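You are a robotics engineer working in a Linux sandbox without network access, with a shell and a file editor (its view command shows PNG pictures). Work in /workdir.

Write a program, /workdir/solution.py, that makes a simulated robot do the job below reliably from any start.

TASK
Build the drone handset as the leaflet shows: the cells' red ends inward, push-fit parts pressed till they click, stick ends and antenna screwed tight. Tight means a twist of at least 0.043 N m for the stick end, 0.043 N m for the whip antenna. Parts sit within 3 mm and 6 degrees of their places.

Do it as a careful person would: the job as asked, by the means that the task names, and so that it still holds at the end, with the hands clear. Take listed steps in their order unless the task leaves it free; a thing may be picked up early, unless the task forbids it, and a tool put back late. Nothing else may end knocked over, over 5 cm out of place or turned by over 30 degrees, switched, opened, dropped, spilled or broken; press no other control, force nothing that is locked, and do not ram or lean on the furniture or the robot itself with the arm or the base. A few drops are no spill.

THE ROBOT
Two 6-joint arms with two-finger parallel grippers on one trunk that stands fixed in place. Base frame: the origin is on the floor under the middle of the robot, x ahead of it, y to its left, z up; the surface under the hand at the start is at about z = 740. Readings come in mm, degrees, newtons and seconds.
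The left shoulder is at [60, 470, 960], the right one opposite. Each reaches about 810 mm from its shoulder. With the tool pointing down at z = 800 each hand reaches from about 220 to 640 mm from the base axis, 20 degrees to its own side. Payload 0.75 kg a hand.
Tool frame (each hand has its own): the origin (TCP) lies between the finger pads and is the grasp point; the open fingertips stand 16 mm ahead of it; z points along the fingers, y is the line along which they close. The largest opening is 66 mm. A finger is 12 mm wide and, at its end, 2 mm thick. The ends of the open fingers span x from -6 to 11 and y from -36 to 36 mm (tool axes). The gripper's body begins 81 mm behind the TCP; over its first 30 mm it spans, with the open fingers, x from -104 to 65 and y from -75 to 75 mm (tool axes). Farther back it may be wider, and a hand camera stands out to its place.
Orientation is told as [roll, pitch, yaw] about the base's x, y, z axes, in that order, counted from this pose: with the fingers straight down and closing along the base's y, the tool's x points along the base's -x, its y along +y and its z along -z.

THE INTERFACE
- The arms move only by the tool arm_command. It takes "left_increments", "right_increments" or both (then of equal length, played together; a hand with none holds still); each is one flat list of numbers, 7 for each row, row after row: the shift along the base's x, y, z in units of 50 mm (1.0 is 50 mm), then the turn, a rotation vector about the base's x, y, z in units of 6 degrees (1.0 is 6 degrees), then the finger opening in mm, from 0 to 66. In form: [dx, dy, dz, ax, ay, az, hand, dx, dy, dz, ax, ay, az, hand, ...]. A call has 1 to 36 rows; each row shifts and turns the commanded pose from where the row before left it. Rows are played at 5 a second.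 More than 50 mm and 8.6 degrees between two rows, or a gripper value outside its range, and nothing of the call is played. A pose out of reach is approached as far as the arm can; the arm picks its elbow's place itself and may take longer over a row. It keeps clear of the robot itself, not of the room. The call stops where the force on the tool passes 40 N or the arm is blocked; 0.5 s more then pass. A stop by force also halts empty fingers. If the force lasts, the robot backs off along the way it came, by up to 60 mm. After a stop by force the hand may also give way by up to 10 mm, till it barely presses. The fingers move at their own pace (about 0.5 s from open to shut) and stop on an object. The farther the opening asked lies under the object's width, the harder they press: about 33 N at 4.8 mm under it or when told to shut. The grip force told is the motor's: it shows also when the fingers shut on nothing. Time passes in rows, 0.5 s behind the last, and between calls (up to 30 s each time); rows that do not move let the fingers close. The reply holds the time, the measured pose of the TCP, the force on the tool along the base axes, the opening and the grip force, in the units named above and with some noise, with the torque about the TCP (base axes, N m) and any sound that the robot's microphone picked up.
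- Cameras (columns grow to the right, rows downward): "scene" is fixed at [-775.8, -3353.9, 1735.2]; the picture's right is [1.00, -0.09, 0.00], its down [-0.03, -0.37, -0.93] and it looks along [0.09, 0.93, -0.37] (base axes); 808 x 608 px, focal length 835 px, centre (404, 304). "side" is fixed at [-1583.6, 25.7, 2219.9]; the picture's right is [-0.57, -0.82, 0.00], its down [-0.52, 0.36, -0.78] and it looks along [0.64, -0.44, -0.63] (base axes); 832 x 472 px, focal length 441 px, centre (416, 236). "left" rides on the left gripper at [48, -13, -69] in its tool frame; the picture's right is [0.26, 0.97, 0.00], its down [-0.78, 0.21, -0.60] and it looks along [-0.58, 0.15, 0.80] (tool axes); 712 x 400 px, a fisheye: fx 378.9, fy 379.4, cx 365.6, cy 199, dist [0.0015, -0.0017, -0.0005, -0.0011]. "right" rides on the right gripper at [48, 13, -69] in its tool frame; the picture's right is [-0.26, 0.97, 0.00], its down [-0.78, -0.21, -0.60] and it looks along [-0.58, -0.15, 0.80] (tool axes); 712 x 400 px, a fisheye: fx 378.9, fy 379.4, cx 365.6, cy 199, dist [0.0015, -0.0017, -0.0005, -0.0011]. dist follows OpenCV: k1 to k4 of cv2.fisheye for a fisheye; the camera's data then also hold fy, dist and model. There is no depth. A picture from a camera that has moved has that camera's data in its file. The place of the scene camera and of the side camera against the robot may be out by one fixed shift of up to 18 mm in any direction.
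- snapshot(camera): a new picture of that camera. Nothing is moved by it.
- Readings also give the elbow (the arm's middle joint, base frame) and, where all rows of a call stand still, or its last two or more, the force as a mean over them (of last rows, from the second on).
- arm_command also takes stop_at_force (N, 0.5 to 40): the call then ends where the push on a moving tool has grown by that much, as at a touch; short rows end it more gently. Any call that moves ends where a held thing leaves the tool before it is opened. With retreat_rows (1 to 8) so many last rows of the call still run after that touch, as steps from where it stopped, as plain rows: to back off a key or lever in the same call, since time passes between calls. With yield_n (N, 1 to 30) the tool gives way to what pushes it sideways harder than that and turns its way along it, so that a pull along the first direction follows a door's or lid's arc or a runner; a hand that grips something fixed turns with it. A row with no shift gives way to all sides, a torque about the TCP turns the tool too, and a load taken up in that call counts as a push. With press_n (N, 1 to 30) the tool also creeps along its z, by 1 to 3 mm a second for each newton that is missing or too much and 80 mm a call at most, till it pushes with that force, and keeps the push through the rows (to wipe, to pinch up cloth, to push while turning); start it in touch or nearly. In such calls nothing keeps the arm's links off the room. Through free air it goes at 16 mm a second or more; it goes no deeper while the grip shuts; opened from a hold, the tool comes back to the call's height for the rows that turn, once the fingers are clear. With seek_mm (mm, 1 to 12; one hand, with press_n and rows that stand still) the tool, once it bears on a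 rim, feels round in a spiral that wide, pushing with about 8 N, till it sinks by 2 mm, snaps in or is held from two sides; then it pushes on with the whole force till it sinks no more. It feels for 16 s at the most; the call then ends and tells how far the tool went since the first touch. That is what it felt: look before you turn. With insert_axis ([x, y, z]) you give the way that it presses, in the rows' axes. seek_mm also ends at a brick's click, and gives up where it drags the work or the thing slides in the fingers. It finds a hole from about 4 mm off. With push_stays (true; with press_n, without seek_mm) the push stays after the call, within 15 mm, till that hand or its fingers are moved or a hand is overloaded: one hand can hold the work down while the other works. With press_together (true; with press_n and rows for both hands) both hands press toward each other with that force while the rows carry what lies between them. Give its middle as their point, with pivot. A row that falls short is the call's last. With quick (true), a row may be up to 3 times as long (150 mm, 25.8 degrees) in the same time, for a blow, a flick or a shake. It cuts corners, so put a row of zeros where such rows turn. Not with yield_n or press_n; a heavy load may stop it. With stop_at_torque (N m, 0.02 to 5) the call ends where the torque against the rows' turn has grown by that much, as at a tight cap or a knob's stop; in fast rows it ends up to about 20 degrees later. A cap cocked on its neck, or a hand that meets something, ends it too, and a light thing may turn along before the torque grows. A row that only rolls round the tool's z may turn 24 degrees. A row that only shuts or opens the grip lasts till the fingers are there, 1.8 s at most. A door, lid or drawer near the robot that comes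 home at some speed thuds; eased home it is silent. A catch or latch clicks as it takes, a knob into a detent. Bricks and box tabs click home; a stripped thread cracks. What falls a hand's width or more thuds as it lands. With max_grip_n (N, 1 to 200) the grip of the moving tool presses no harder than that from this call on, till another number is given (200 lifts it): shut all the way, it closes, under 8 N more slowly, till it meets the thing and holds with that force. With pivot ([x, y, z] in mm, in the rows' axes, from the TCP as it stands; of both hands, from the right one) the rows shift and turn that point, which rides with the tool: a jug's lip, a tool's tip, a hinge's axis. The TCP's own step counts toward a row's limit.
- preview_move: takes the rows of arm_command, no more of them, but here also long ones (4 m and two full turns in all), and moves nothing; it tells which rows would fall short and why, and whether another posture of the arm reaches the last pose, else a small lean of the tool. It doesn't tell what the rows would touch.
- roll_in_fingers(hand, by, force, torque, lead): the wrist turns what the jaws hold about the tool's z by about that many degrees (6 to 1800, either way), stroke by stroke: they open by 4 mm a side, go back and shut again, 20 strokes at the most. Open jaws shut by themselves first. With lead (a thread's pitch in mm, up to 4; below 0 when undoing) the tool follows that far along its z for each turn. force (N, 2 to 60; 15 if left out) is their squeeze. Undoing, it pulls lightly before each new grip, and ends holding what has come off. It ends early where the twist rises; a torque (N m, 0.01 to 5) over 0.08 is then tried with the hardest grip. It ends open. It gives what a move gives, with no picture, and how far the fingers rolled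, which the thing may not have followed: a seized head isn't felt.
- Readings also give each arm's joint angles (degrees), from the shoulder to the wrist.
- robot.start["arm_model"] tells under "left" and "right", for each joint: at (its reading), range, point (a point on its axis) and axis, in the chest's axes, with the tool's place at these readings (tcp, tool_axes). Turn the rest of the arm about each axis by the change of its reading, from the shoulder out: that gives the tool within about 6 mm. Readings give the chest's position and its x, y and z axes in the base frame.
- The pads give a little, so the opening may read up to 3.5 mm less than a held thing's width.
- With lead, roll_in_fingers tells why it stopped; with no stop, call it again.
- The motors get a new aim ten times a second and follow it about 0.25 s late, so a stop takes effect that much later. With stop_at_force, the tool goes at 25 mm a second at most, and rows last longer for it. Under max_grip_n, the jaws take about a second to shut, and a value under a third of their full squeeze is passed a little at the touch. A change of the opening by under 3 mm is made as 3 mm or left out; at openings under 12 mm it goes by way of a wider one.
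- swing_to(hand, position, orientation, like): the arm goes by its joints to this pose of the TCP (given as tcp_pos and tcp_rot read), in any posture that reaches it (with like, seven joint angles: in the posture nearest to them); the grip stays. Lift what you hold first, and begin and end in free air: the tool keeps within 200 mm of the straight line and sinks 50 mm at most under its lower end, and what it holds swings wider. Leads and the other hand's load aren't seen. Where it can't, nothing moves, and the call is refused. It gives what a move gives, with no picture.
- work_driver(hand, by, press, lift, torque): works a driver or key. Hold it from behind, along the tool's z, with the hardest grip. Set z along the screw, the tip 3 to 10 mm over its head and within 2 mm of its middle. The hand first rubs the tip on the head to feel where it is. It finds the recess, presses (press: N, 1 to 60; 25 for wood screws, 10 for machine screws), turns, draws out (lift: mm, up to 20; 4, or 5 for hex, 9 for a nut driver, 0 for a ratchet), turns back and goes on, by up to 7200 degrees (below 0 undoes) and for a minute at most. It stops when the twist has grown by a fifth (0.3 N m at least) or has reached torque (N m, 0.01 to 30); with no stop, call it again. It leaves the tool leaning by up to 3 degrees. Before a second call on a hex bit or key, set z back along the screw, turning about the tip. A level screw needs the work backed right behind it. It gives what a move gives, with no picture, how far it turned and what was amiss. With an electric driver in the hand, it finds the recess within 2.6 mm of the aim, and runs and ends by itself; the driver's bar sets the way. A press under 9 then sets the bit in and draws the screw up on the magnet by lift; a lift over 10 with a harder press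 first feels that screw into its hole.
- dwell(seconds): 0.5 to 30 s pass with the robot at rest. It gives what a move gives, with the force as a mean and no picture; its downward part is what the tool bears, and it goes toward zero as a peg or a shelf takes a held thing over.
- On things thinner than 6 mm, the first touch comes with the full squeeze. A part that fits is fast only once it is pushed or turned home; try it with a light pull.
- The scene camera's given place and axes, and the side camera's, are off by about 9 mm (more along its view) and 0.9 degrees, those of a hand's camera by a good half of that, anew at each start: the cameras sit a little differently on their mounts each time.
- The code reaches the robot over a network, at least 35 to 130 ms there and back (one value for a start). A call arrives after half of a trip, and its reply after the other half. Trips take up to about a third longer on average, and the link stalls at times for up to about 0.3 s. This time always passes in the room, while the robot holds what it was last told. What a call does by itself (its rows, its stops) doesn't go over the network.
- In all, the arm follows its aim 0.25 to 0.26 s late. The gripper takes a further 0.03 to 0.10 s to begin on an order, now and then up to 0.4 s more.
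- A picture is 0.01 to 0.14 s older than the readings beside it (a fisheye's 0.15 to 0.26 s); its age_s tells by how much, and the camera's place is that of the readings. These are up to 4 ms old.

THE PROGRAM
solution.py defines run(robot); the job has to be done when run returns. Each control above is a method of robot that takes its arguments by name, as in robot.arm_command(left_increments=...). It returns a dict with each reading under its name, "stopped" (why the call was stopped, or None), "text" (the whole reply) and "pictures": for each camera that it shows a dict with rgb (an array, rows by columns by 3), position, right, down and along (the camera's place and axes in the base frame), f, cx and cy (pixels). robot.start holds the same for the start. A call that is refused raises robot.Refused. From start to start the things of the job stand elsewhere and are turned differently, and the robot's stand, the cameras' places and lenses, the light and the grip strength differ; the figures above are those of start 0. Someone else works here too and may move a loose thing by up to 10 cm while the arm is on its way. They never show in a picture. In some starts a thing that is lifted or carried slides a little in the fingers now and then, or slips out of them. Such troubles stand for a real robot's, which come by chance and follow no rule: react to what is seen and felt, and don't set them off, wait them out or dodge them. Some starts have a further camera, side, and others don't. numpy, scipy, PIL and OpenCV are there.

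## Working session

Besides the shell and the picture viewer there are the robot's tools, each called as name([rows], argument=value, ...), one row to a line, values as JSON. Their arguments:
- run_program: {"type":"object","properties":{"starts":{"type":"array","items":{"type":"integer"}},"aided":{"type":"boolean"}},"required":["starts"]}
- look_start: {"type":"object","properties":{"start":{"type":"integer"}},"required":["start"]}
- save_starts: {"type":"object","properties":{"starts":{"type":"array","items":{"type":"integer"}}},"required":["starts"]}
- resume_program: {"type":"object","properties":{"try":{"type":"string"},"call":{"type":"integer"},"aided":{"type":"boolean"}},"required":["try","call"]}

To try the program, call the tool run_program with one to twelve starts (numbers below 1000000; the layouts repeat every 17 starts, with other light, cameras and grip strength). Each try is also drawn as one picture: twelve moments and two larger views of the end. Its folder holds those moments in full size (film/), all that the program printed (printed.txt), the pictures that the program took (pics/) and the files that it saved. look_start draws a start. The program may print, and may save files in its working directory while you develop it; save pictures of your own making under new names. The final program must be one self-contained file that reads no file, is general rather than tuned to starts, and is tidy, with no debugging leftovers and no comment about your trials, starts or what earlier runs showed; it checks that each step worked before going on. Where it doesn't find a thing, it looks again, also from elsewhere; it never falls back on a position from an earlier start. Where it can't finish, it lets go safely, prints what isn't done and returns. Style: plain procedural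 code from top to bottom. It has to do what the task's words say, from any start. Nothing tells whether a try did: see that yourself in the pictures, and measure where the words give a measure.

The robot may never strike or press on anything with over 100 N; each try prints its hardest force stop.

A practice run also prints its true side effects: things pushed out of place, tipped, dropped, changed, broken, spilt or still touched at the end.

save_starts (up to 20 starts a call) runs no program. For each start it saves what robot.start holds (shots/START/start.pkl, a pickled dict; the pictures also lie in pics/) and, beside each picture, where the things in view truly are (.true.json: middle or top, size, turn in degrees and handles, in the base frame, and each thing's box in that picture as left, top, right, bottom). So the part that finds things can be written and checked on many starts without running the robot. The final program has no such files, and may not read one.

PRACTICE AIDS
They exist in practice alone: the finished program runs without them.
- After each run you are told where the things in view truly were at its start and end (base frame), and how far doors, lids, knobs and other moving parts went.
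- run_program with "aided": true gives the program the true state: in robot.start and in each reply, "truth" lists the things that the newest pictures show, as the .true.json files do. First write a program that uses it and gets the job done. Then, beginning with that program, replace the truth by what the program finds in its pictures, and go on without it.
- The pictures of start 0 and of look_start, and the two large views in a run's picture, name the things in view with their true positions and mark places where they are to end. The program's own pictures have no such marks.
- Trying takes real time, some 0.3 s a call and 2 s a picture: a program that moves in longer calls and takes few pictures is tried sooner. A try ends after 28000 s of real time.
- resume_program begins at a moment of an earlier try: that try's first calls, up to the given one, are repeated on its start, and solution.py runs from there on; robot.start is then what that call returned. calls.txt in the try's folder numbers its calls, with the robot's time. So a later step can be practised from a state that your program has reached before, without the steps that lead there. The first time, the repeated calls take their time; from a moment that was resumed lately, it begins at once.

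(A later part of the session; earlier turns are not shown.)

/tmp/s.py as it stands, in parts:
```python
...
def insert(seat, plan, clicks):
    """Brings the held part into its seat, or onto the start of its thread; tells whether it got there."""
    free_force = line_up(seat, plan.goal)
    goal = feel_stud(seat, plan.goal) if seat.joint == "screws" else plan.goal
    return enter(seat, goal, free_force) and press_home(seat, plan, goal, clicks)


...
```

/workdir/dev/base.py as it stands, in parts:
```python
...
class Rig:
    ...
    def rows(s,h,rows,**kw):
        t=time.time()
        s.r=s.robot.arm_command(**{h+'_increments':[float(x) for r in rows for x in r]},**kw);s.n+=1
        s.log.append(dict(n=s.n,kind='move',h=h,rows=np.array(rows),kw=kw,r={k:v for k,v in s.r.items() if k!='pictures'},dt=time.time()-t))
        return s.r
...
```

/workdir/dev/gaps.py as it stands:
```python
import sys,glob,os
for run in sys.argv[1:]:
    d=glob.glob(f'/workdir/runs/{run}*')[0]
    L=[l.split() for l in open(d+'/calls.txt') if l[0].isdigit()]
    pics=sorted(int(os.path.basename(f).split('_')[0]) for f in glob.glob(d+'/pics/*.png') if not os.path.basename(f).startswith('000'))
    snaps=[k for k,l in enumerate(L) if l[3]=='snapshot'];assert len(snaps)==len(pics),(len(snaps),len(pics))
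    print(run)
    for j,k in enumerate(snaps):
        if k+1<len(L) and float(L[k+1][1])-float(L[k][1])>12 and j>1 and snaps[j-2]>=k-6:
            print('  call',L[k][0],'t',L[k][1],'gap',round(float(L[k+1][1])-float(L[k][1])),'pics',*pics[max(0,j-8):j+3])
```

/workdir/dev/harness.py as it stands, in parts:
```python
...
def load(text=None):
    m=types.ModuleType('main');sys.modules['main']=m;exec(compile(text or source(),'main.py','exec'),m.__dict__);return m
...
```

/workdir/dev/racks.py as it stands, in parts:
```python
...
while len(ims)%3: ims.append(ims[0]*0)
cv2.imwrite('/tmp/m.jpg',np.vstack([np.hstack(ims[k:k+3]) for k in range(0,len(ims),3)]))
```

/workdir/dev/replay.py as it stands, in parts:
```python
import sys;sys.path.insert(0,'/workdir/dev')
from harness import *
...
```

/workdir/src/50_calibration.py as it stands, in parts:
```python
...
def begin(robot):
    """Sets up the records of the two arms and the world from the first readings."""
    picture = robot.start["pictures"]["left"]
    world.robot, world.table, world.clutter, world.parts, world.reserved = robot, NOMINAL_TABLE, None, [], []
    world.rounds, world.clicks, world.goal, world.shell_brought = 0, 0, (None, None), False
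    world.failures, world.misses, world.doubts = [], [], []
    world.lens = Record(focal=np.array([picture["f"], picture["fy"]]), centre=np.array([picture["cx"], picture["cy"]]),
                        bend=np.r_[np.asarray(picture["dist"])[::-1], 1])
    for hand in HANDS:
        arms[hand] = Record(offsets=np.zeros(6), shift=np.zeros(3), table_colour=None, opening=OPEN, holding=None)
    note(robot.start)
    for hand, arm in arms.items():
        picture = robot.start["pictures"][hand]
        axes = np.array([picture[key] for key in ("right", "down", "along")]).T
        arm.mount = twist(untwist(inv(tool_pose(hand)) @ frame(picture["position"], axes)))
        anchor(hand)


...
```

run_program(starts=[210,211,212,213,214,215,216,217,218,219], aided=false)

```text
start 210: the program ran to its end; ended at 2213 s after 1262 calls; force stops 0; side effects: none; picture: runs/048_start210/film.png
truly, at the start (base frame, mm): main board middle [351.0, 414.0, 746.0], turned -87.0 degrees; round speaker middle [305.0, -151.0, 745.0], turned 76.0 degrees; round cell middle [358.0, 289.0, 749.0], turned 16.0 degrees; stick gimbal middle [454.0, 486.0, 763.0], turned 93.0 degrees; round cell middle [361.0, -113.0, 749.0], turned 86.0 degrees; stick gimbal middle [350.0, 533.0, 763.0], turned 68.0 degrees; radio module middle [322.0, 92.0, 747.0], turned -177.0 degrees; cooling fan middle [393.0, -184.0, 744.0], turned 168.0 degrees; display middle [312.0, 184.0, 750.0], turned 157.0 degrees; stick end middle [512.0, -56.0, 746.0], turned 167.0 degrees; trim knob middle [282.0, 41.0, 747.0], turned 100.0 degrees; stick end middle [281.0, -25.0, 746.0], turned -132.0 degrees; trim knob middle [707.0, -204.0, 747.0], turned 163.0 degrees; toggle switch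 middle [640.0, -254.0, 747.0], turned 108.0 degrees; toggle switch middle [280.0, -96.0, 747.0], turned 75.0 degrees; toggle switch middle [343.0, 19.0, 749.0], turned 89.0 degrees
truly, at the end (base frame, mm): main board middle [432.0, 137.0, 752.0], turned -90.0 degrees; round cell middle [378.0, 84.0, 760.0], turned 89.0 degrees; stick gimbal middle [429.0, 82.0, 769.0], turned -1.0 degrees; stick gimbal middle [430.0, 192.0, 769.0], turned -1.0 degrees; display middle [416.0, 137.0, 765.0], turned 90.0 degrees; stick end middle [430.0, 192.0, 794.0], turned -119.0 degrees; trim knob middle [480.0, 113.0, 784.0], turned 84.0 degrees; stick end middle [429.0, 82.0, 794.0], turned -1.0 degrees; trim knob middle [481.0, 161.0, 784.0], turned -152.0 degrees; toggle switch middle [479.0, 211.0, 770.0], turned 89.0 degrees; toggle switch middle [478.0, 63.0, 770.0], turned -1.0 degrees; toggle switch middle [478.0, 88.0, 770.0], turned 90.0 degrees; toggle switch middle [479.0, 186.0, 770.0], turned 89.0 degrees; handset front shell middle [426.0, 137.0, 774.0], turned -91.0 degrees; whip antenna middle [483.0, 137.0, 815.0], turned -89.0 degrees; boxed camera middle [330.0, -418.0, 756.0], turned -90.0 degrees
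Trying again: the fingers did not close on the switch
Trying again: the switch is not where it was
Trying again: the fingers did not close on the fan
Trying again: the switch is not where it was
The handset is built.

start 211: the program ran to its end; ended at 2394 s after 1393 calls; force stops 0; side effects: none; picture: runs/048_start211/film.png
truly, at the start (base frame, mm): main board middle [394.0, 436.0, 746.0], turned -144.0 degrees; round speaker middle [273.0, -37.0, 745.0], turned 30.0 degrees; round cell middle [320.0, 149.0, 749.0], turned -119.0 degrees; stick gimbal middle [317.0, 53.0, 763.0], turned -159.0 degrees; round cell middle [403.0, -203.0, 749.0], turned -37.0 degrees; stick gimbal middle [346.0, 259.0, 763.0], turned 135.0 degrees; radio module middle [325.0, -197.0, 747.0], turned 167.0 degrees; cooling fan middle [363.0, -24.0, 744.0], turned -95.0 degrees; display middle [435.0, -285.0, 750.0], turned 35.0 degrees; stick end middle [655.0, 151.0, 746.0], turned -162.0 degrees; trim knob middle [745.0, -260.0, 747.0], turned 111.0 degrees; stick end middle [622.0, -61.0, 746.0], turned 104.0 degrees; trim knob middle [324.0, -46.0, 747.0], turned 142.0 degrees; toggle switch middle [316.0, -290.0, 747.0], turned -22.0 degrees; toggle switch middle [551.0, -131.0, 749.0], turned 137.0 degrees; toggle switch middle [543.0, -161.0, 749.0], turned -180.0 degrees
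truly, at the end (base frame, mm): main board middle [469.0, 276.0, 752.0], turned -91.0 degrees; round cell middle [414.0, 223.0, 760.0], turned 88.0 degrees; stick gimbal middle [468.0, 331.0, 769.0], turned -92.0 degrees; round cell middle [417.0, 329.0, 760.0], turned -91.0 degrees; stick gimbal middle [465.0, 220.0, 769.0], turned 88.0 degrees; display middle [453.0, 276.0, 765.0], turned -91.0 degrees; stick end middle [468.0, 331.0, 794.0], turned 31.0 degrees; trim knob middle [518.0, 298.0, 784.0], turned -115.0 degrees; stick end middle [465.0, 220.0, 794.0], turned -15.0 degrees; trim knob middle [517.0, 250.0, 784.0], turned 140.0 degrees; toggle switch middle [517.0, 348.0, 770.0], turned -92.0 degrees; toggle switch middle [514.0, 225.0, 770.0], turned 88.0 degrees; toggle switch middle [514.0, 200.0, 770.0], turned -1.0 degrees; toggle switch middle [517.0, 323.0, 770.0], turned -92.0 degrees; handset front shell middle [463.0, 276.0, 774.0], turned -92.0 degrees; whip antenna middle [520.0, 274.0, 815.0], turned -77.0 degrees
Trying again: the fingers did not get round the stick end
The handset is built.

start 212: the program ran to its end; ended at 2613 s after 1497 calls; force stops 0; side effects: none; picture: runs/048_start212/film.png
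truly, at the start (base frame, mm): main board middle [484.0, 489.0, 746.0], turned -10.0 degrees; round speaker middle [404.0, -274.0, 745.0], turned -100.0 degrees; round cell middle [416.0, 238.0, 749.0], turned 122.0 degrees; stick gimbal middle [434.0, 377.0, 763.0], turned 29.0 degrees; round cell middle [650.0, 112.0, 749.0], turned 28.0 degrees; stick gimbal middle [321.0, 418.0, 763.0], turned -80.0 degrees; radio module middle [380.0, 56.0, 747.0], turned -141.0 degrees; cooling fan middle [359.0, -50.0, 744.0], turned 0.0 degrees; display middle [349.0, -244.0, 750.0], turned 13.0 degrees; stick end middle [484.0, -207.0, 746.0], turned 154.0 degrees; trim knob middle [343.0, -307.0, 747.0], turned -19.0 degrees; stick end middle [628.0, -389.0, 746.0], turned 21.0 degrees; trim knob middle [388.0, -333.0, 747.0], turned -15.0 degrees; toggle switch middle [539.0, -366.0, 747.0], turned 33.0 degrees; toggle switch middle [684.0, -322.0, 747.0], turned -113.0 degrees; toggle switch middle [667.0, -160.0, 747.0], turned -65.0 degrees
truly, at the end (base frame, mm): main board middle [452.0, 237.0, 752.0], turned -91.0 degrees; round cell middle [397.0, 185.0, 760.0], turned 89.0 degrees; stick gimbal middle [450.0, 292.0, 769.0], turned -1.0 degrees; round cell middle [399.0, 291.0, 760.0], turned -91.0 degrees; stick gimbal middle [448.0, 182.0, 769.0], turned -92.0 degrees; display middle [437.0, 237.0, 764.0], turned 89.0 degrees; stick end middle [448.0, 182.0, 794.0], turned 37.0 degrees; trim knob middle [500.0, 211.0, 784.0], turned 144.0 degrees; stick end middle [450.0, 292.0, 794.0], turned 130.0 degrees; trim knob middle [501.0, 259.0, 784.0], turned 148.0 degrees; toggle switch middle [497.0, 186.0, 770.0], turned -91.0 degrees; toggle switch middle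 [500.0, 284.0, 771.0], turned 89.0 degrees; toggle switch middle [500.0, 309.0, 770.0], turned 88.0 degrees; toggle switch middle [497.0, 161.0, 770.0], turned -1.0 degrees; handset front shell middle [446.0, 237.0, 774.0], turned -92.0 degrees; whip antenna middle [503.0, 235.0, 815.0], turned -84.0 degrees
truly, parts that move: brown carton left bottom flap turns from 90 (shut) to 0 (open) degrees: 0 at the start, 0 to 0 on the way, 0 at the end
Trying again: the cell is not in its place
The handset is built.

start 213: the program ran to its end; ended at 2129 s after 1278 calls; force stops 0; side effects: none; picture: runs/048_start213/film.png
truly, at the start (base frame, mm): main board middle [539.0, 286.0, 746.0], turned 59.0 degrees; round speaker middle [442.0, -237.0, 745.0], turned -179.0 degrees; round cell middle [590.0, 92.0, 749.0], turned -171.0 degrees; stick gimbal middle [330.0, 53.0, 763.0], turned 13.0 degrees; round cell middle [599.0, 150.0, 749.0], turned -44.0 degrees; stick gimbal middle [376.0, 423.0, 763.0], turned -50.0 degrees; radio module middle [335.0, 137.0, 747.0], turned 57.0 degrees; cooling fan middle [446.0, -65.0, 744.0], turned -75.0 degrees; display middle [298.0, 188.0, 750.0], turned 1.0 degrees; stick end middle [429.0, -166.0, 746.0], turned 112.0 degrees; trim knob middle [300.0, -184.0, 747.0], turned 37.0 degrees; stick end middle [376.0, -193.0, 746.0], turned -142.0 degrees; trim knob middle [304.0, -234.0, 747.0], turned 48.0 degrees; toggle switch middle [363.0, -141.0, 747.0], turned -54.0 degrees; toggle switch middle [645.0, -188.0, 747.0], turned 80.0 degrees; toggle switch middle [301.0, -66.0, 747.0], turned -162.0 degrees
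truly, at the end (base frame, mm): main board middle [438.0, 177.0, 752.0], turned -91.0 degrees; round cell middle [384.0, 229.0, 760.0], turned -90.0 degrees; stick gimbal middle [434.0, 121.0, 769.0], turned 88.0 degrees; round cell middle [383.0, 124.0, 760.0], turned 89.0 degrees; stick gimbal middle [435.0, 231.0, 769.0], turned -91.0 degrees; display middle [422.0, 177.0, 765.0], turned 89.0 degrees; stick end middle [435.0, 231.0, 794.0], turned 162.0 degrees; trim knob middle [486.0, 152.0, 784.0], turned -8.0 degrees; stick end middle [434.0, 121.0, 794.0], turned -63.0 degrees; trim knob middle [486.0, 200.0, 784.0], turned -146.0 degrees; toggle switch middle [483.0, 102.0, 770.0], turned 0.0 degrees; toggle switch middle [483.0, 127.0, 770.0], turned 89.0 degrees; toggle switch middle [484.0, 225.0, 770.0], turned -1.0 degrees; toggle switch middle [485.0, 250.0, 770.0], turned 179.0 degrees; handset front shell middle [432.0, 176.0, 774.0], turned -91.0 degrees; whip antenna middle [489.0, 176.0, 815.0], turned -88.0 degrees
Trying again: the cell is not where it was
Trying again: the switch came down on something
The handset is built.

start 214: the program ran to its end; ended at 2261 s after 1304 calls; force stops 0; side effects: none; picture: runs/048_start214/film.png
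truly, at the start (base frame, mm): main board middle [358.0, 376.0, 746.0], turned 175.0 degrees; round speaker middle [426.0, -246.0, 745.0], turned 118.0 degrees; round cell middle [386.0, 11.0, 749.0], turned -161.0 degrees; stick gimbal middle [385.0, 225.0, 763.0], turned -166.0 degrees; round cell middle [390.0, -52.0, 749.0], turned 16.0 degrees; stick gimbal middle [355.0, 121.0, 763.0], turned 6.0 degrees; display middle [339.0, -223.0, 750.0], turned -113.0 degrees; stick end middle [542.0, 212.0, 746.0], turned 135.0 degrees; trim knob middle [673.0, -199.0, 747.0], turned -174.0 degrees; stick end middle [401.0, 117.0, 746.0], turned 105.0 degrees; toggle switch middle [428.0, -191.0, 747.0], turned -164.0 degrees; toggle switch middle [334.0, -162.0, 747.0], turned -137.0 degrees; toggle switch middle [703.0, -305.0, 747.0], turned -121.0 degrees; toggle switch middle [430.0, -328.0, 747.0], turned 159.0 degrees; handset front shell middle [598.0, 433.0, 755.0], turned -164.0 degrees; whip antenna middle [550.0, -257.0, 786.0], turned -81.0 degrees
truly, at the end (base frame, mm): main board middle [499.0, 235.0, 752.0], turned -92.0 degrees; stick gimbal middle [494.0, 179.0, 769.0], turned 88.0 degrees; round cell middle [447.0, 289.0, 760.0], turned -92.0 degrees; stick gimbal middle [498.0, 290.0, 769.0], turned -2.0 degrees; display middle [483.0, 235.0, 765.0], turned -92.0 degrees; stick end middle [494.0, 179.0, 794.0], turned -123.0 degrees; trim knob middle [546.0, 209.0, 784.0], turned -161.0 degrees; stick end middle [498.0, 290.0, 794.0], turned -155.0 degrees; trim knob middle [548.0, 257.0, 784.0], turned 154.0 degrees; toggle switch middle [544.0, 184.0, 770.0], turned 88.0 degrees; toggle switch middle [543.0, 159.0, 770.0], turned -2.0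 degrees; toggle switch middle [548.0, 307.0, 770.0], turned -2.0 degrees; toggle switch middle [547.0, 282.0, 770.0], turned -2.0 degrees; handset front shell middle [493.0, 235.0, 774.0], turned -92.0 degrees; whip antenna middle [550.0, 233.0, 815.0], turned -80.0 degrees; boxed camera middle [380.0, -468.0, 756.0], turned -90.0 degrees
The handset is built.

start 215: the program ran to its end; ended at 2193 s after 1348 calls; force stops 0; side effects: none; picture: runs/048_start215/film.png
truly, at the start (base frame, mm): main board middle [425.0, 448.0, 746.0], turned -36.0 degrees; round speaker middle [419.0, -153.0, 745.0], turned 40.0 degrees; round cell middle [268.0, -151.0, 749.0], turned -74.0 degrees; stick gimbal middle [327.0, 334.0, 763.0], turned 55.0 degrees; round cell middle [314.0, 117.0, 749.0], turned 78.0 degrees; stick gimbal middle [317.0, 563.0, 763.0], turned -130.0 degrees; radio module middle [360.0, 106.0, 747.0], turned 5.0 degrees; cooling fan middle [636.0, -283.0, 744.0], turned -66.0 degrees; display middle [465.0, -284.0, 750.0], turned -178.0 degrees; stick end middle [635.0, -40.0, 746.0], turned -19.0 degrees; trim knob middle [404.0, -277.0, 747.0], turned 85.0 degrees; stick end middle [308.0, -252.0, 746.0], turned -169.0 degrees; trim knob middle [529.0, -259.0, 747.0], turned -4.0 degrees; toggle switch middle [413.0, -322.0, 747.0], turned -149.0 degrees; toggle switch middle [416.0, -228.0, 747.0], turned -17.0 degrees; toggle switch middle [570.0, 49.0, 747.0], turned 3.0 degrees
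truly, at the end (base frame, mm): main board middle [454.0, 235.0, 752.0], turned -92.0 degrees; stick gimbal middle [448.0, 179.0, 769.0], turned 87.0 degrees; stick gimbal middle [452.0, 289.0, 769.0], turned 87.0 degrees; display middle [438.0, 235.0, 765.0], turned -92.0 degrees; stick end middle [452.0, 289.0, 794.0], turned 102.0 degrees; trim knob middle [500.0, 208.0, 784.0], turned -127.0 degrees; stick end middle [448.0, 179.0, 794.0], turned -139.0 degrees; trim knob middle [502.0, 256.0, 784.0], turned -67.0 degrees; toggle switch middle [502.0, 306.0, 770.0], turned -92.0 degrees; toggle switch middle [497.0, 184.0, 770.0], turned 88.0 degrees; toggle switch middle [501.0, 282.0, 770.0], turned -92.0 degrees; toggle switch middle [497.0, 159.0, 770.0], turned -1.0 degrees; handset front shell middle [447.0, 234.0, 774.0], turned -92.0 degrees; whip antenna middle [504.0, 232.0, 815.0], turned -89.0 degrees; boxed camera middle [330.0, -418.0, 756.0], turned -90.0 degrees; boxed motor middle [327.0, -502.0, 758.0], turned -91.0 degrees
Trying again: the main board is not where it was
Trying again: the stick end is not where it was
The handset is built.

start 216: the program ran to its end; ended at 2291 s after 1345 calls; force stops 0; side effects: none; picture: runs/048_start216/film.png
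truly, at the start (base frame, mm): main board middle [325.0, 573.0, 746.0], turned 18.0 degrees; round speaker middle [303.0, -189.0, 745.0], turned 3.0 degrees; round cell middle [604.0, 9.0, 749.0], turned 169.0 degrees; stick gimbal middle [495.0, 273.0, 763.0], turned 132.0 degrees; round cell middle [560.0, -329.0, 749.0], turned 11.0 degrees; stick gimbal middle [495.0, 361.0, 763.0], turned -70.0 degrees; radio module middle [293.0, 125.0, 747.0], turned 39.0 degrees; cooling fan middle [406.0, -213.0, 744.0], turned -98.0 degrees; display middle [679.0, -176.0, 750.0], turned 179.0 degrees; stick end middle [437.0, -289.0, 746.0], turned 154.0 degrees; trim knob middle [410.0, -323.0, 747.0], turned -62.0 degrees; stick end middle [505.0, -20.0, 746.0], turned -122.0 degrees; trim knob middle [589.0, -191.0, 755.0], turned 30.0 degrees; toggle switch middle [595.0, 217.0, 747.0], turned 72.0 degrees; toggle switch middle [308.0, 37.0, 747.0], turned -41.0 degrees; toggle switch middle [614.0, 136.0, 747.0], turned -156.0 degrees
truly, at the end (base frame, mm): main board middle [438.0, 227.0, 752.0], turned -92.0 degrees; round cell middle [383.0, 175.0, 760.0], turned 88.0 degrees; stick gimbal middle [434.0, 172.0, 769.0], turned 178.0 degrees; stick gimbal middle [436.0, 282.0, 769.0], turned 178.0 degrees; display middle [422.0, 228.0, 765.0], turned -92.0 degrees; stick end middle [436.0, 282.0, 794.0], turned 106.0 degrees; trim knob middle [487.0, 250.0, 784.0], turned 115.0 degrees; stick end middle [434.0, 172.0, 794.0], turned -150.0 degrees; trim knob middle [486.0, 202.0, 784.0], turned 119.0 degrees; toggle switch middle [483.0, 152.0, 770.0], turned 89.0 degrees; toggle switch middle [483.0, 177.0, 770.0], turned -1.0 degrees; toggle switch middle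 [485.0, 275.0, 770.0], turned -1.0 degrees; toggle switch middle [486.0, 300.0, 770.0], turned -2.0 degrees; handset front shell middle [432.0, 227.0, 774.0], turned -92.0 degrees; whip antenna middle [489.0, 226.0, 815.0], turned -113.0 degrees; boxed camera middle [330.0, -418.0, 756.0], turned -90.0 degrees
The handset is built.

start 217: the program ran to its end; ended at 2371 s after 1445 calls; force stops 0; side effects: none; picture: runs/048_start217/film.png
truly, at the start (base frame, mm): main board middle [310.0, 429.0, 746.0], turned 22.0 degrees; round speaker middle [288.0, -42.0, 745.0], turned -45.0 degrees; round cell middle [367.0, -27.0, 749.0], turned 22.0 degrees; stick gimbal middle [433.0, 367.0, 763.0], turned 76.0 degrees; round cell middle [283.0, 287.0, 749.0], turned -84.0 degrees; stick gimbal middle [343.0, 324.0, 763.0], turned -26.0 degrees; radio module middle [364.0, -182.0, 747.0], turned -85.0 degrees; cooling fan middle [523.0, -187.0, 744.0], turned 140.0 degrees; display middle [344.0, -88.0, 750.0], turned 132.0 degrees; stick end middle [299.0, 194.0, 746.0], turned -143.0 degrees; trim knob middle [340.0, 138.0, 747.0], turned -14.0 degrees; stick end middle [588.0, 285.0, 746.0], turned -136.0 degrees; trim knob middle [348.0, 267.0, 747.0], turned 94.0 degrees; toggle switch middle [444.0, -219.0, 747.0], turned 57.0 degrees; toggle switch middle [617.0, 244.0, 747.0], turned 177.0 degrees; toggle switch middle [564.0, -189.0, 747.0], turned -52.0 degrees
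truly, at the end (base frame, mm): main board middle [483.0, 215.0, 752.0], turned -87.0 degrees; stick gimbal middle [477.0, 270.0, 769.0], turned 2.0 degrees; stick gimbal middle [482.0, 160.0, 769.0], turned -88.0 degrees; display middle [467.0, 214.0, 765.0], turned -87.0 degrees; stick end middle [477.0, 270.0, 794.0], turned -70.0 degrees; trim knob middle [532.0, 193.0, 784.0], turned -27.0 degrees; stick end middle [482.0, 160.0, 794.0], turned -37.0 degrees; trim knob middle [529.0, 241.0, 784.0], turned 75.0 degrees; toggle switch middle [531.0, 168.0, 770.0], turned 92.0 degrees; toggle switch middle [526.0, 266.0, 770.0], turned 92.0 degrees; toggle switch middle [525.0, 291.0, 770.0], turned 3.0 degrees; toggle switch middle [532.0, 143.0, 770.0], turned -88.0 degrees; handset front shell middle [476.0, 215.0, 774.0], turned -87.0 degrees; whip antenna middle [533.0, 218.0, 815.0], turned 49.0 degrees; boxed motor middle [327.0, -402.0, 758.0], turned -91.0 degrees; brown carton left bottom flap middle [353.0, -550.0, 748.0], turned to 0.0 degrees (shut 90.0, open 0.0)
truly, parts that move: brown carton left bottom flap turns from 90 (shut) to 0 (open) degrees: 0 at the start, 0 to 0 on the way, 0 at the end
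Trying again: the radio module is not where it was
Trying again: the speaker did not go into its place
The handset is built.

start 218: the program ran to its end; ended at 2340 s after 1379 calls; force stops 0; side effects: none; picture: runs/048_start218/film.png
truly, at the start (base frame, mm): main board middle [333.0, 507.0, 746.0], turned 125.0 degrees; round speaker middle [320.0, -171.0, 745.0], turned -177.0 degrees; round cell middle [676.0, -279.0, 749.0], turned -88.0 degrees; stick gimbal middle [400.0, 277.0, 763.0], turned -113.0 degrees; round cell middle [313.0, 119.0, 749.0], turned -56.0 degrees; stick gimbal middle [320.0, 308.0, 763.0], turned 2.0 degrees; radio module middle [638.0, 70.0, 747.0], turned -160.0 degrees; cooling fan middle [336.0, -51.0, 744.0], turned 87.0 degrees; display middle [356.0, -260.0, 750.0], turned -101.0 degrees; stick end middle [258.0, -154.0, 746.0], turned -136.0 degrees; trim knob middle [365.0, -311.0, 747.0], turned 53.0 degrees; stick end middle [333.0, 9.0, 746.0], turned 75.0 degrees; trim knob middle [649.0, -161.0, 747.0], turned -126.0 degrees; toggle switch middle [624.0, -299.0, 747.0], turned 56.0 degrees; toggle switch middle [404.0, -181.0, 747.0], turned 2.0 degrees; toggle switch middle [624.0, -57.0, 747.0], turned 43.0 degrees
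truly, at the end (base frame, mm): main board middle [439.0, 126.0, 752.0], turned -90.0 degrees; stick gimbal middle [437.0, 71.0, 769.0], turned 180.0 degrees; stick gimbal middle [437.0, 181.0, 769.0], turned 0.0 degrees; display middle [423.0, 126.0, 765.0], turned 90.0 degrees; stick end middle [437.0, 71.0, 794.0], turned 19.0 degrees; trim knob middle [488.0, 102.0, 784.0], turned -167.0 degrees; stick end middle [437.0, 181.0, 794.0], turned -80.0 degrees; trim knob middle [488.0, 150.0, 784.0], turned -80.0 degrees; toggle switch middle [486.0, 200.0, 770.0], turned 90.0 degrees; toggle switch middle [486.0, 52.0, 770.0], turned -90.0 degrees; toggle switch middle [486.0, 77.0, 770.0], turned 90.0 degrees; toggle switch middle [486.0, 175.0, 770.0], turned 90.0 degrees; handset front shell middle [434.0, 126.0, 774.0], turned -90.0 degrees; whip antenna middle [491.0, 126.0, 815.0], turned -106.0 degrees; boxed camera middle [330.0, -468.0, 756.0], turned -90.0 degrees; boxed receiver middle [333.0, -386.0, 751.0], turned -93.0 degrees
The handset is built.

start 219: the program ran to its end; ended at 2170 s after 1307 calls; force stops 0; side effects: none; picture: runs/048_start219/film.png
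truly, at the start (base frame, mm): main board middle [332.0, 393.0, 746.0], turned 134.0 degrees; round speaker middle [603.0, -239.0, 745.0], turned 42.0 degrees; round cell middle [426.0, -191.0, 749.0], turned -95.0 degrees; stick gimbal middle [284.0, 23.0, 763.0], turned 119.0 degrees; round cell middle [590.0, 104.0, 749.0], turned 135.0 degrees; stick gimbal middle [344.0, 583.0, 763.0], turned 177.0 degrees; radio module middle [303.0, 150.0, 747.0], turned -84.0 degrees; cooling fan middle [424.0, -5.0, 744.0], turned 93.0 degrees; display middle [557.0, -315.0, 750.0], turned 163.0 degrees; stick end middle [312.0, -122.0, 746.0], turned 114.0 degrees; trim knob middle [687.0, -173.0, 747.0], turned 22.0 degrees; stick end middle [552.0, 14.0, 746.0], turned 118.0 degrees; trim knob middle [314.0, -170.0, 747.0], turned -35.0 degrees; toggle switch middle [330.0, 91.0, 747.0], turned -178.0 degrees; toggle switch middle [475.0, -325.0, 747.0], turned -160.0 degrees; toggle switch middle [363.0, -164.0, 747.0], turned -110.0 degrees
truly, at the end (base frame, mm): main board middle [449.0, 247.0, 752.0], turned -91.0 degrees; round cell middle [397.0, 301.0, 760.0], turned -91.0 degrees; stick gimbal middle [448.0, 302.0, 769.0], turned 89.0 degrees; round cell middle [395.0, 195.0, 760.0], turned 89.0 degrees; stick gimbal middle [446.0, 192.0, 769.0], turned 88.0 degrees; display middle [433.0, 247.0, 765.0], turned 89.0 degrees; stick end middle [448.0, 302.0, 794.0], turned -118.0 degrees; trim knob middle [498.0, 270.0, 784.0], turned 35.0 degrees; stick end middle [446.0, 192.0, 794.0], turned -164.0 degrees; trim knob middle [497.0, 222.0, 784.0], turned -65.0 degrees; toggle switch middle [494.0, 172.0, 770.0], turned -91.0 degrees; toggle switch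 middle [497.0, 320.0, 770.0], turned -2.0 degrees; toggle switch middle [495.0, 197.0, 770.0], turned -1.0 degrees; toggle switch middle [497.0, 295.0, 770.0], turned 179.0 degrees; handset front shell middle [444.0, 247.0, 774.0], turned -91.0 degrees; whip antenna middle [501.0, 246.0, 815.0], turned -90.0 degrees
The handset is built.
```

```bash
cd /workdir; cat > /tmp/inside.py <<'E'
import sys;sys.path.insert(0,'/workdir/dev')
from harness import *
import json
m=load();out=[]
ends={210:(426,137),211:(463,276),212:(446,237),213:(432,176),214:(493,235),215:(447,234),216:(432,227),217:(476,215),218:(434,126),219:(444,247)}
for s,c in ends.items():
    d=f'/workdir/runs/048_start{s}/pics';best=None;rows=[]
    for f in sorted(glob.glob(d+'/*_left.json'),key=lambda f:int(os.path.basename(f).split('_')[0])):
        n=int(os.path.basename(f).split('_')[0])
        if n<600: continue
        p=json.load(open(f));o=np.array(p['position']);a=np.array(p['along']);hit=o+a*(765-o[2])/a[2]
        if np.linalg.norm(hit[:2]-c)<90:
            im=cv2.imread(f[:-4]+'png').astype(int);b,g,r=im[...,0],im[...,1],im[...,2]
            green=((g>1.5*r+5)&(g>1.15*b)).mean();rows.append((n,green,o[2]))
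    last=max(n for n,g,z in rows if g>.012);print(s,[(n,round(g,3),round(z)) for n,g,z in rows if abs(n-last)<45])
    im=cv2.imread(f'{d}/{last:03d}_left.png')[::-1,::-1].copy();cv2.putText(im,f'{s} {last}',(5,22),0,.8,(0,255,255),2);out.append(im[:,30:680])
out+=[out[0]*0]*2
cv2.imwrite('/tmp/m.jpg',np.vstack([np.hstack(out[k:k+3]) for k in range(0,12,3)]))
E
python3 /tmp/inside.py; python3 dev/gaps.py 048_start21{0,1,2,3,5,7}
```

```text
210 [(679, np.float64(0.041), 847), (682, np.float64(0.042), 846), (691, np.float64(0.03), 873), (700, np.float64(0.025), 893), (703, np.float64(0.037), 854), (707, np.float64(0.042), 848), (716, np.float64(0.044), 875), (718, np.float64(0.024), 889), (728, np.float64(0.004), 906), (731, np.float64(0.005), 887)]
211 [(716, np.float64(0.046), 850), (723, np.float64(0.051), 843), (742, np.float64(0.018), 893), (744, np.float64(0.023), 851), (746, np.float64(0.025), 847), (756, np.float64(0.016), 873), (758, np.float64(0.027), 888), (767, np.float64(0.006), 909), (769, np.float64(0.007), 888)]
212 [(794, np.float64(0.024), 890), (796, np.float64(0.028), 849), (808, np.float64(0.04), 868), (818, np.float64(0.006), 891), (820, np.float64(0.017), 849), (830, np.float64(0.014), 873), (832, np.float64(0.024), 892), (843, np.float64(0.002), 907), (845, np.float64(0.0), 886)]
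213 [(673, np.float64(0.023), 895), (675, np.float64(0.02), 855), (687, np.float64(0.037), 874), (696, np.float64(0.027), 893), (698, np.float64(0.044), 853), (708, np.float64(0.054), 874), (710, np.float64(0.027), 891), (722, np.float64(0.005), 907), (724, np.float64(0.005), 888), (729, np.float64(0.003), 875)]
214 [(730, np.float64(0.022), 898), (732, np.float64(0.026), 856), (735, np.float64(0.027), 848), (744, np.float64(0.037), 875), (753, np.float64(0.006), 893), (755, np.float64(0.008), 852), (767, np.float64(0.013), 872), (769, np.float64(0.023), 891), (778, np.float64(0.002), 910), (780, np.float64(0.001), 890)]
215 [(655, np.float64(0.034), 863), (663, np.float64(0.034), 861), (671, np.float64(0.039), 888), (683, np.float64(0.026), 896), (685, np.float64(0.042), 854), (696, np.float64(0.055), 875), (698, np.float64(0.026), 890), (709, np.float64(0.004), 904), (711, np.float64(0.003), 888), (720, np.float64(0.003), 876)]
216 [(774, np.float64(0.026), 904), (776, np.float64(0.021), 861), (787, np.float64(0.037), 883), (797, np.float64(0.025), 898), (799, np.float64(0.04), 857), (809, np.float64(0.046), 878), (811, np.float64(0.027), 898), (821, np.float64(0.004), 918), (823, np.float64(0.005), 897)]
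217 [(913, np.float64(0.035), 854), (917, np.float64(0.033), 848), (925, np.float64(0.028), 874), (934, np.float64(0.022), 894), (936, np.float64(0.036), 854), (948, np.float64(0.042), 876), (950, np.float64(0.02), 895), (961, np.float64(0.003), 914), (963, np.float64(0.004), 894), (969, np.float64(0.003), 884)]
218 [(768, np.float64(0.037), 854), (780, np.float64(0.027), 874), (790, np.float64(0.006), 890), (792, np.float64(0.008), 850), (803, np.float64(0.014), 870), (805, np.float64(0.024), 885), (814, np.float64(0.005), 902), (816, np.float64(0.007), 884)]
219 [(703, np.float64(0.032), 854), (713, np.float64(0.026), 873), (723, np.float64(0.007), 897), (725, np.float64(0.009), 861), (737, np.float64(0.013), 881), (739, np.float64(0.022), 891), (748, np.float64(0.004), 910), (750, np.float64(0.005), 890)]
048_start210
  call 106 t 193.3 gap 32 pics 109 111 115 118 121 123 126 128 132 135 137
  call 112 t 230.4 gap 17 pics 118 121 123 126 128 132 135 137 139 142 149
  call 125 t 262.4 gap 33 pics 128 132 135 137 139 142 149 151 154 157 159
  call 131 t 300.4 gap 19 pics 137 139 142 149 151 154 157 159 161 165 168
  call 141 t 337.9 gap 21 pics 151 154 157 159 161 165 168 170 173 176 178
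  call 258 t 538.7 gap 22 pics 264 266 268 272 277 288 294 296 298 301 303
  call 264 t 564.9 gap 24 pics 272 277 288 294 296 298 301 303 305 307 313
  call 392 t 821.5 gap 14 pics 406 414 419 421 423 433 435 438 440 443 448
  call 436 t 922.0 gap 12 pics 448 459 465 467 469 473 482 484 486 488 493
  call 457 t 964.8 gap 19 pics 482 484 486 488 493 501 503 505 507 510 516
048_start211
  call 106 t 193.1 gap 33 pics 108 110 114 117 120 122 125 127 131 135 137
  call 480 t 892.3 gap 23 pics 499 501 503 508 514 517 526 528 530 533 544
  call 813 t 1506.8 gap 33 pics 843 853 855 857 859 861 868 870 872 875 877
  call 819 t 1544.8 gap 27 pics 857 859 861 868 870 872 875 877 879 881 886
048_start212
  call 96 t 162.1 gap 32 pics 96 98 102 105 107 110 112 114 118 121 123
  call 291 t 505.9 gap 28 pics 293 304 309 311 314 324 326 328 330 333 335
  call 353 t 632.7 gap 24 pics 359 366 368 370 376 389 391 394 396 398 400
  call 359 t 661.6 gap 30 pics 370 376 389 391 394 396 398 400 402 405 407
  call 404 t 758.0 gap 30 pics 416 424 430 432 434 443 445 447 449 452 454
  call 661 t 1276.3 gap 21 pics 668 677 684 686 688 700 711 713 715 719 721
  call 895 t 1716.5 gap 15 pics 916 926 933 935 937 948 950 952 955 957 962
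048_start213
  call 106 t 192.1 gap 32 pics 108 110 114 117 120 123 125 127 131 134 136
  call 291 t 511.9 gap 26 pics 305 317 319 321 323 325 328 330 332 335 337
  call 297 t 542.4 gap 26 pics 321 323 325 328 330 332 335 337 339 342 344
  call 523 t 956.5 gap 20 pics 539 547 549 551 554 562 571 573 575 578 583
048_start215
  call 106 t 189.9 gap 32 pics 108 110 114 117 119 122 124 126 130 133 135
  call 112 t 226.9 gap 18 pics 117 119 122 124 126 130 133 135 137 140 142
  call 153 t 324.1 gap 28 pics 144 148 154 164 174 177 179 181 183 186 188
  call 159 t 356.7 gap 29 pics 164 174 177 179 181 183 186 188 190 193 199
  call 1052 t 1758.0 gap 28 pics 1083 1085 1087 1090 1097 1106 1108 1110 1112 1115 1117
048_start217
  call 100 t 176.5 gap 32 pics 99 102 104 107 109 113 116 118 122 125 127
  call 193 t 357.6 gap 21 pics 195 200 211 213 215 218 221 223 225 228 230
  call 199 t 382.9 gap 24 pics 213 215 218 221 223 225 228 230 232 236 238
  call 556 t 919.1 gap 16 pics 579 581 583 585 587 591 601 603 605 607 612
  call 967 t 1677.8 gap 14 pics 987 990 1002 1007 1009 1011 1023 1025 1027 1029 1035
  call 1137 t 1936.2 gap 13 pics 1035 1045 1051 1053 1055 1060 1196 1198 1200 1202 1207
```

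View /tmp/m.jpg

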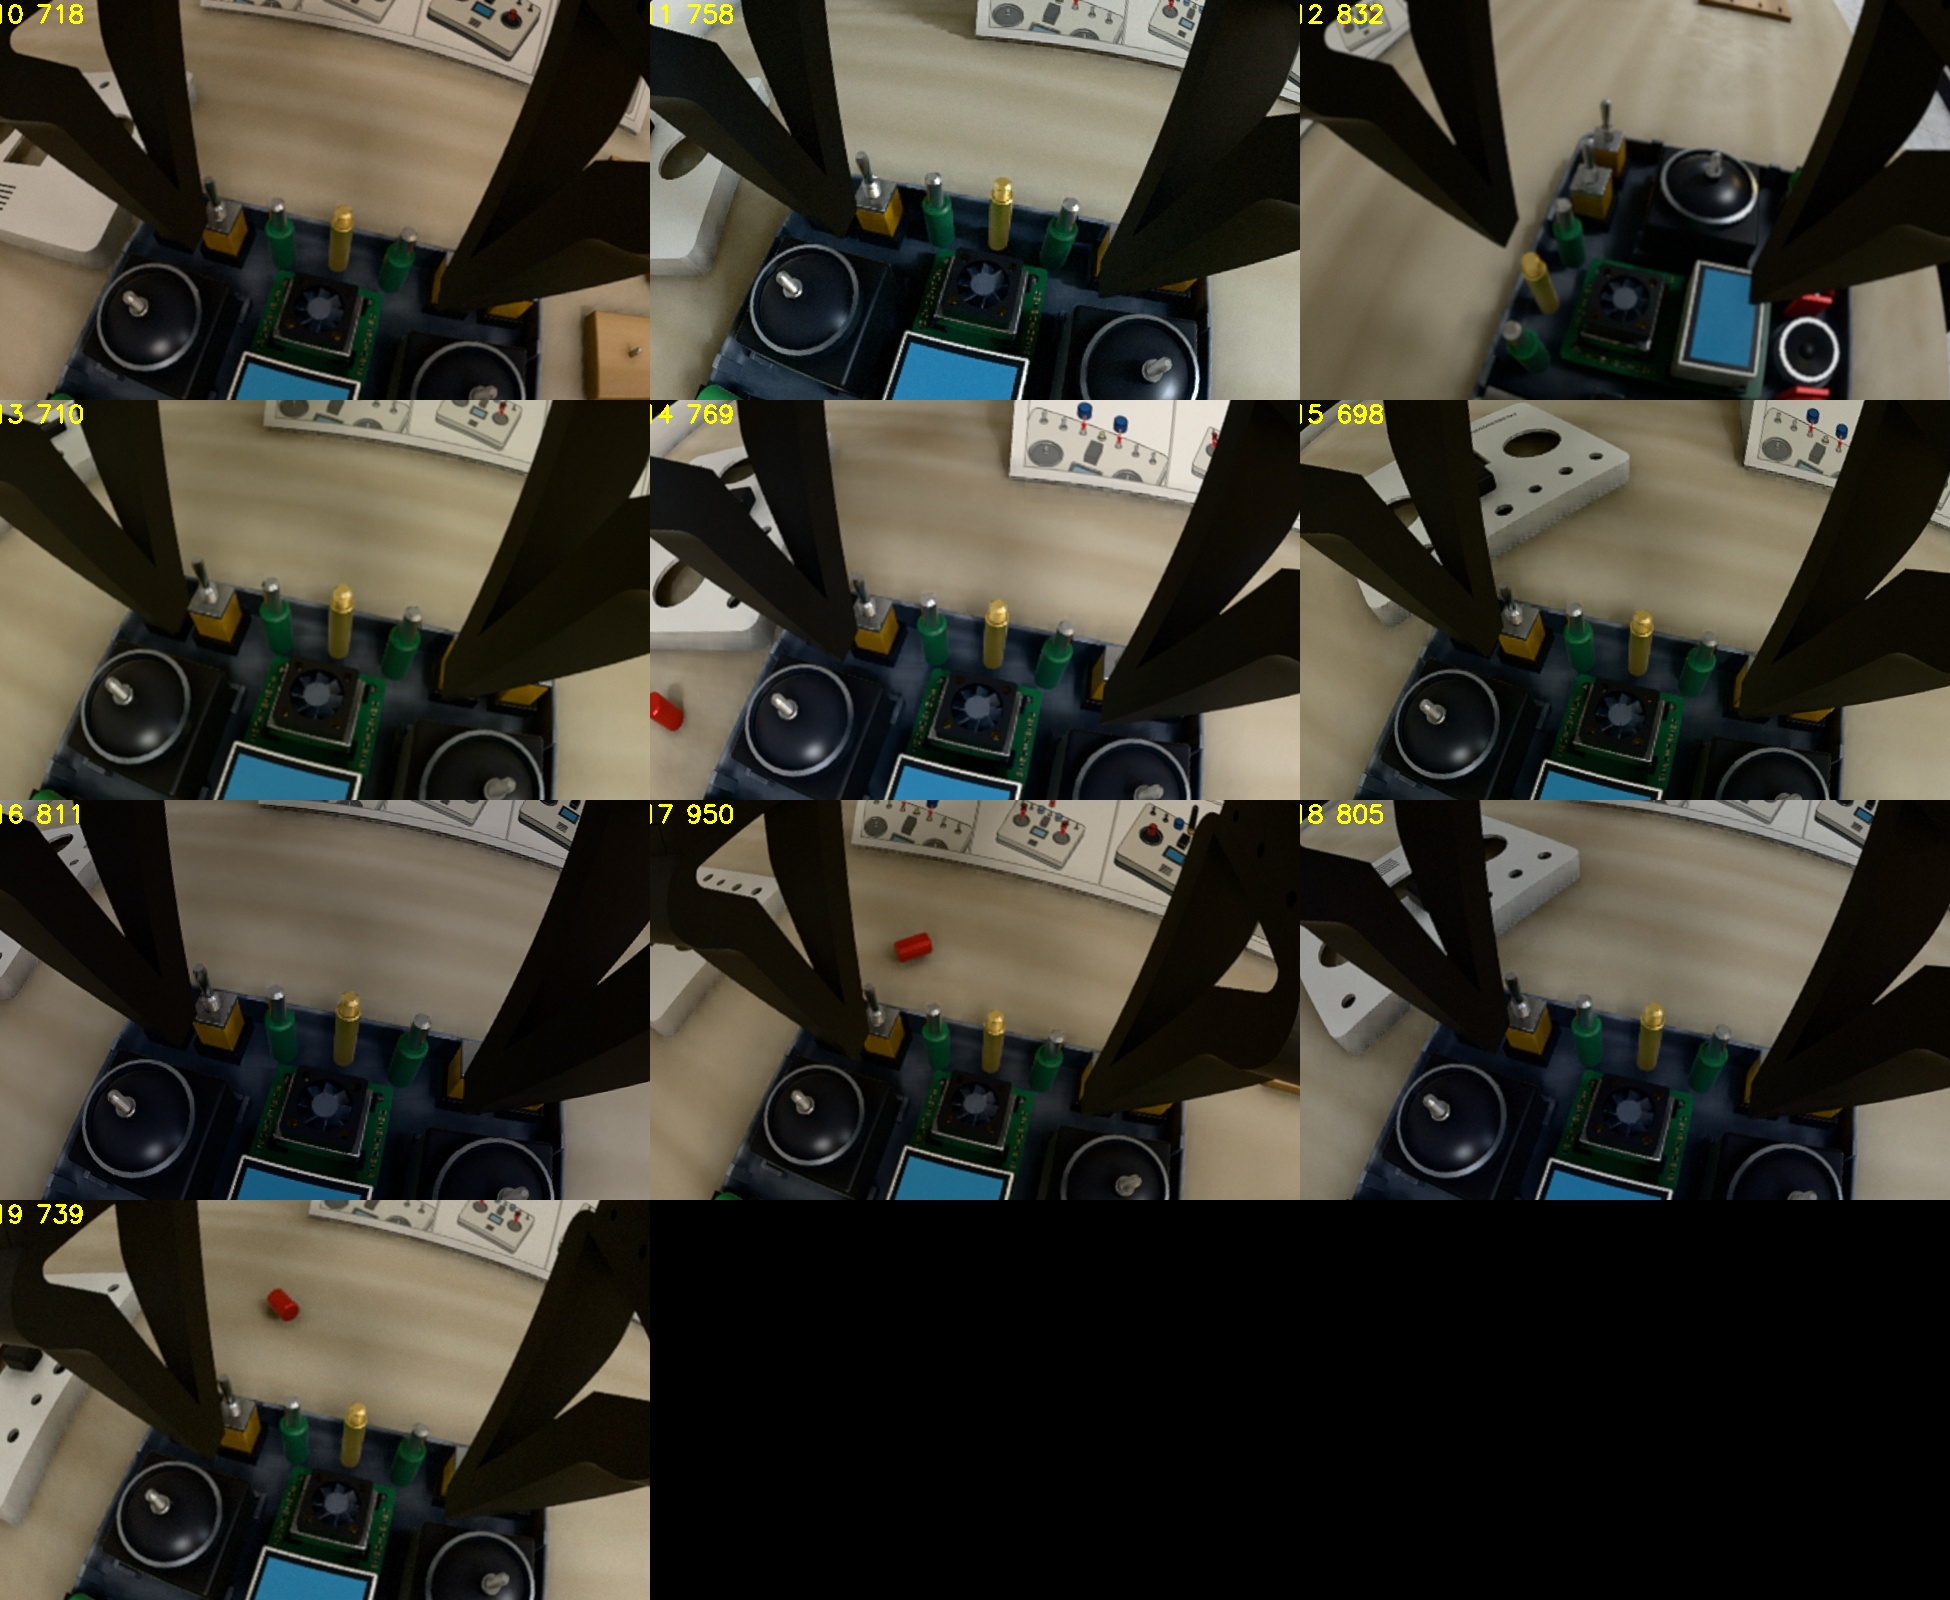

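```bash
cd /workdir; cmp solution.py builds/sol_048.py && echo same; wc -l solution.py; python3 -m py_compile solution.py && echo ok; cat pm; ls; ls -d */048* 2>/dev/null | head -20
```

```text
same
2450 solution.py
ok
#!/usr/bin/env python3
# pm RUN cols scale n n n : montage of the program's own pictures by file number (rotated 180)
import sys,glob,cv2,numpy as np
run,cols,sc=sys.argv[1],int(sys.argv[2]),float(sys.argv[3]);ims=[]
for n in sys.argv[4:]:
    f=[f for f in glob.glob(f'/workdir/runs/{run}*/pics/{int(n):03d}_*.png')][0]
    im=cv2.imread(f)[::-1,::-1].copy();im=cv2.resize(im,None,fx=sc,fy=sc,interpolation=cv2.INTER_CUBIC if sc>1 else cv2.INTER_AREA)
    cv2.putText(im,f.split('/')[-1],(5,20),0,.6,(0,255,255),2);ims.append(im)
while len(ims)%cols: ims.append(ims[0]*0)
cv2.imwrite('/tmp/m.jpg',np.vstack([np.hstack(ims[k:k+cols]) for k in range(0,len(ims),cols)]),[1,90])
__pycache__
builds
dev
go
mont
pics
pm
runs
shots
solution.py
src
src_bak1
src_bak2
src_bak3
src_bak4
src_bak5
src_bak6
start0
tq
tr
ts
up.py
v
runs/048_start210
runs/048_start211
runs/048_start212
runs/048_start213
runs/048_start214
runs/048_start215
runs/048_start216
runs/048_start217
runs/048_start218
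runs/048_start219
```

```bash
cd /workdir; ls runs/048_start217; ls runs/048_start217/film; cat runs/048_start217/printed.txt | cut -c1-220 | head -80
```

```text
calls.txt
film
film.png
pics
printed.txt
solution.py
00_0s.png
01_50s.png
02_111s.png
03_223s.png
04_353s.png
05_558s.png
06_851s.png
07_1050s.png
08_1307s.png
09_1608s.png
10_1979s.png
11_2371s.png
Trying again: the radio module is not where it was
Trying again: the speaker did not go into its place
The handset is built.
```

```bash
cd /workdir; for s in 210 211 212 213 214 215 216 217 218 219; do echo == $s; ls runs/048_start$s/pics/*.png | wc -l; cut -c1-160 runs/048_start$s/printed.txt | tail -12; done; ls runs/048_start217/pics | sed -n 1,20p; cat runs/048_start217/pics/$(ls runs/048_start217/pics | grep json | sed -n 50p)
```

```text
== 210
251
Trying again: the fingers did not close on the switch
Trying again: the switch is not where it was
Trying again: the fingers did not close on the fan
Trying again: the switch is not where it was
The handset is built.
== 211
291
Trying again: the fingers did not get round the stick end
The handset is built.
== 212
312
Trying again: the cell is not in its place
The handset is built.
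== 213
250
Trying again: the cell is not where it was
Trying again: the switch came down on something
The handset is built.
== 214
244
The handset is built.
== 215
283
Trying again: the main board is not where it was
Trying again: the stick end is not where it was
The handset is built.
== 216
254
The handset is built.
== 217
299
Trying again: the radio module is not where it was
Trying again: the speaker did not go into its place
The handset is built.
== 218
271
The handset is built.
== 219
247
The handset is built.
000_left.json
000_left.png
000_right.json
000_right.png
000_scene.json
000_scene.png
000_side.json
000_side.png
004_left.json
004_left.png
007_left.json
007_left.png
009_right.json
009_right.png
012_right.json
012_right.png
016_right.json
016_right.png
019_right.json
019_right.png
{"position": [432.9, 428.3, 929.4], "right": [0.5834, 0.8111, -0.0418], "down": [0.7206, -0.4931, 0.4874], "along": [0.3748, -0.3145, -0.8722], "f": 378.9, "cx": 365.6, "cy": 199.0, "fy": 379.4, "dist": [0.0015, -0.0017, -0.0005, -0.0011], "model": "fisheye", "age_s": 0.183}
```

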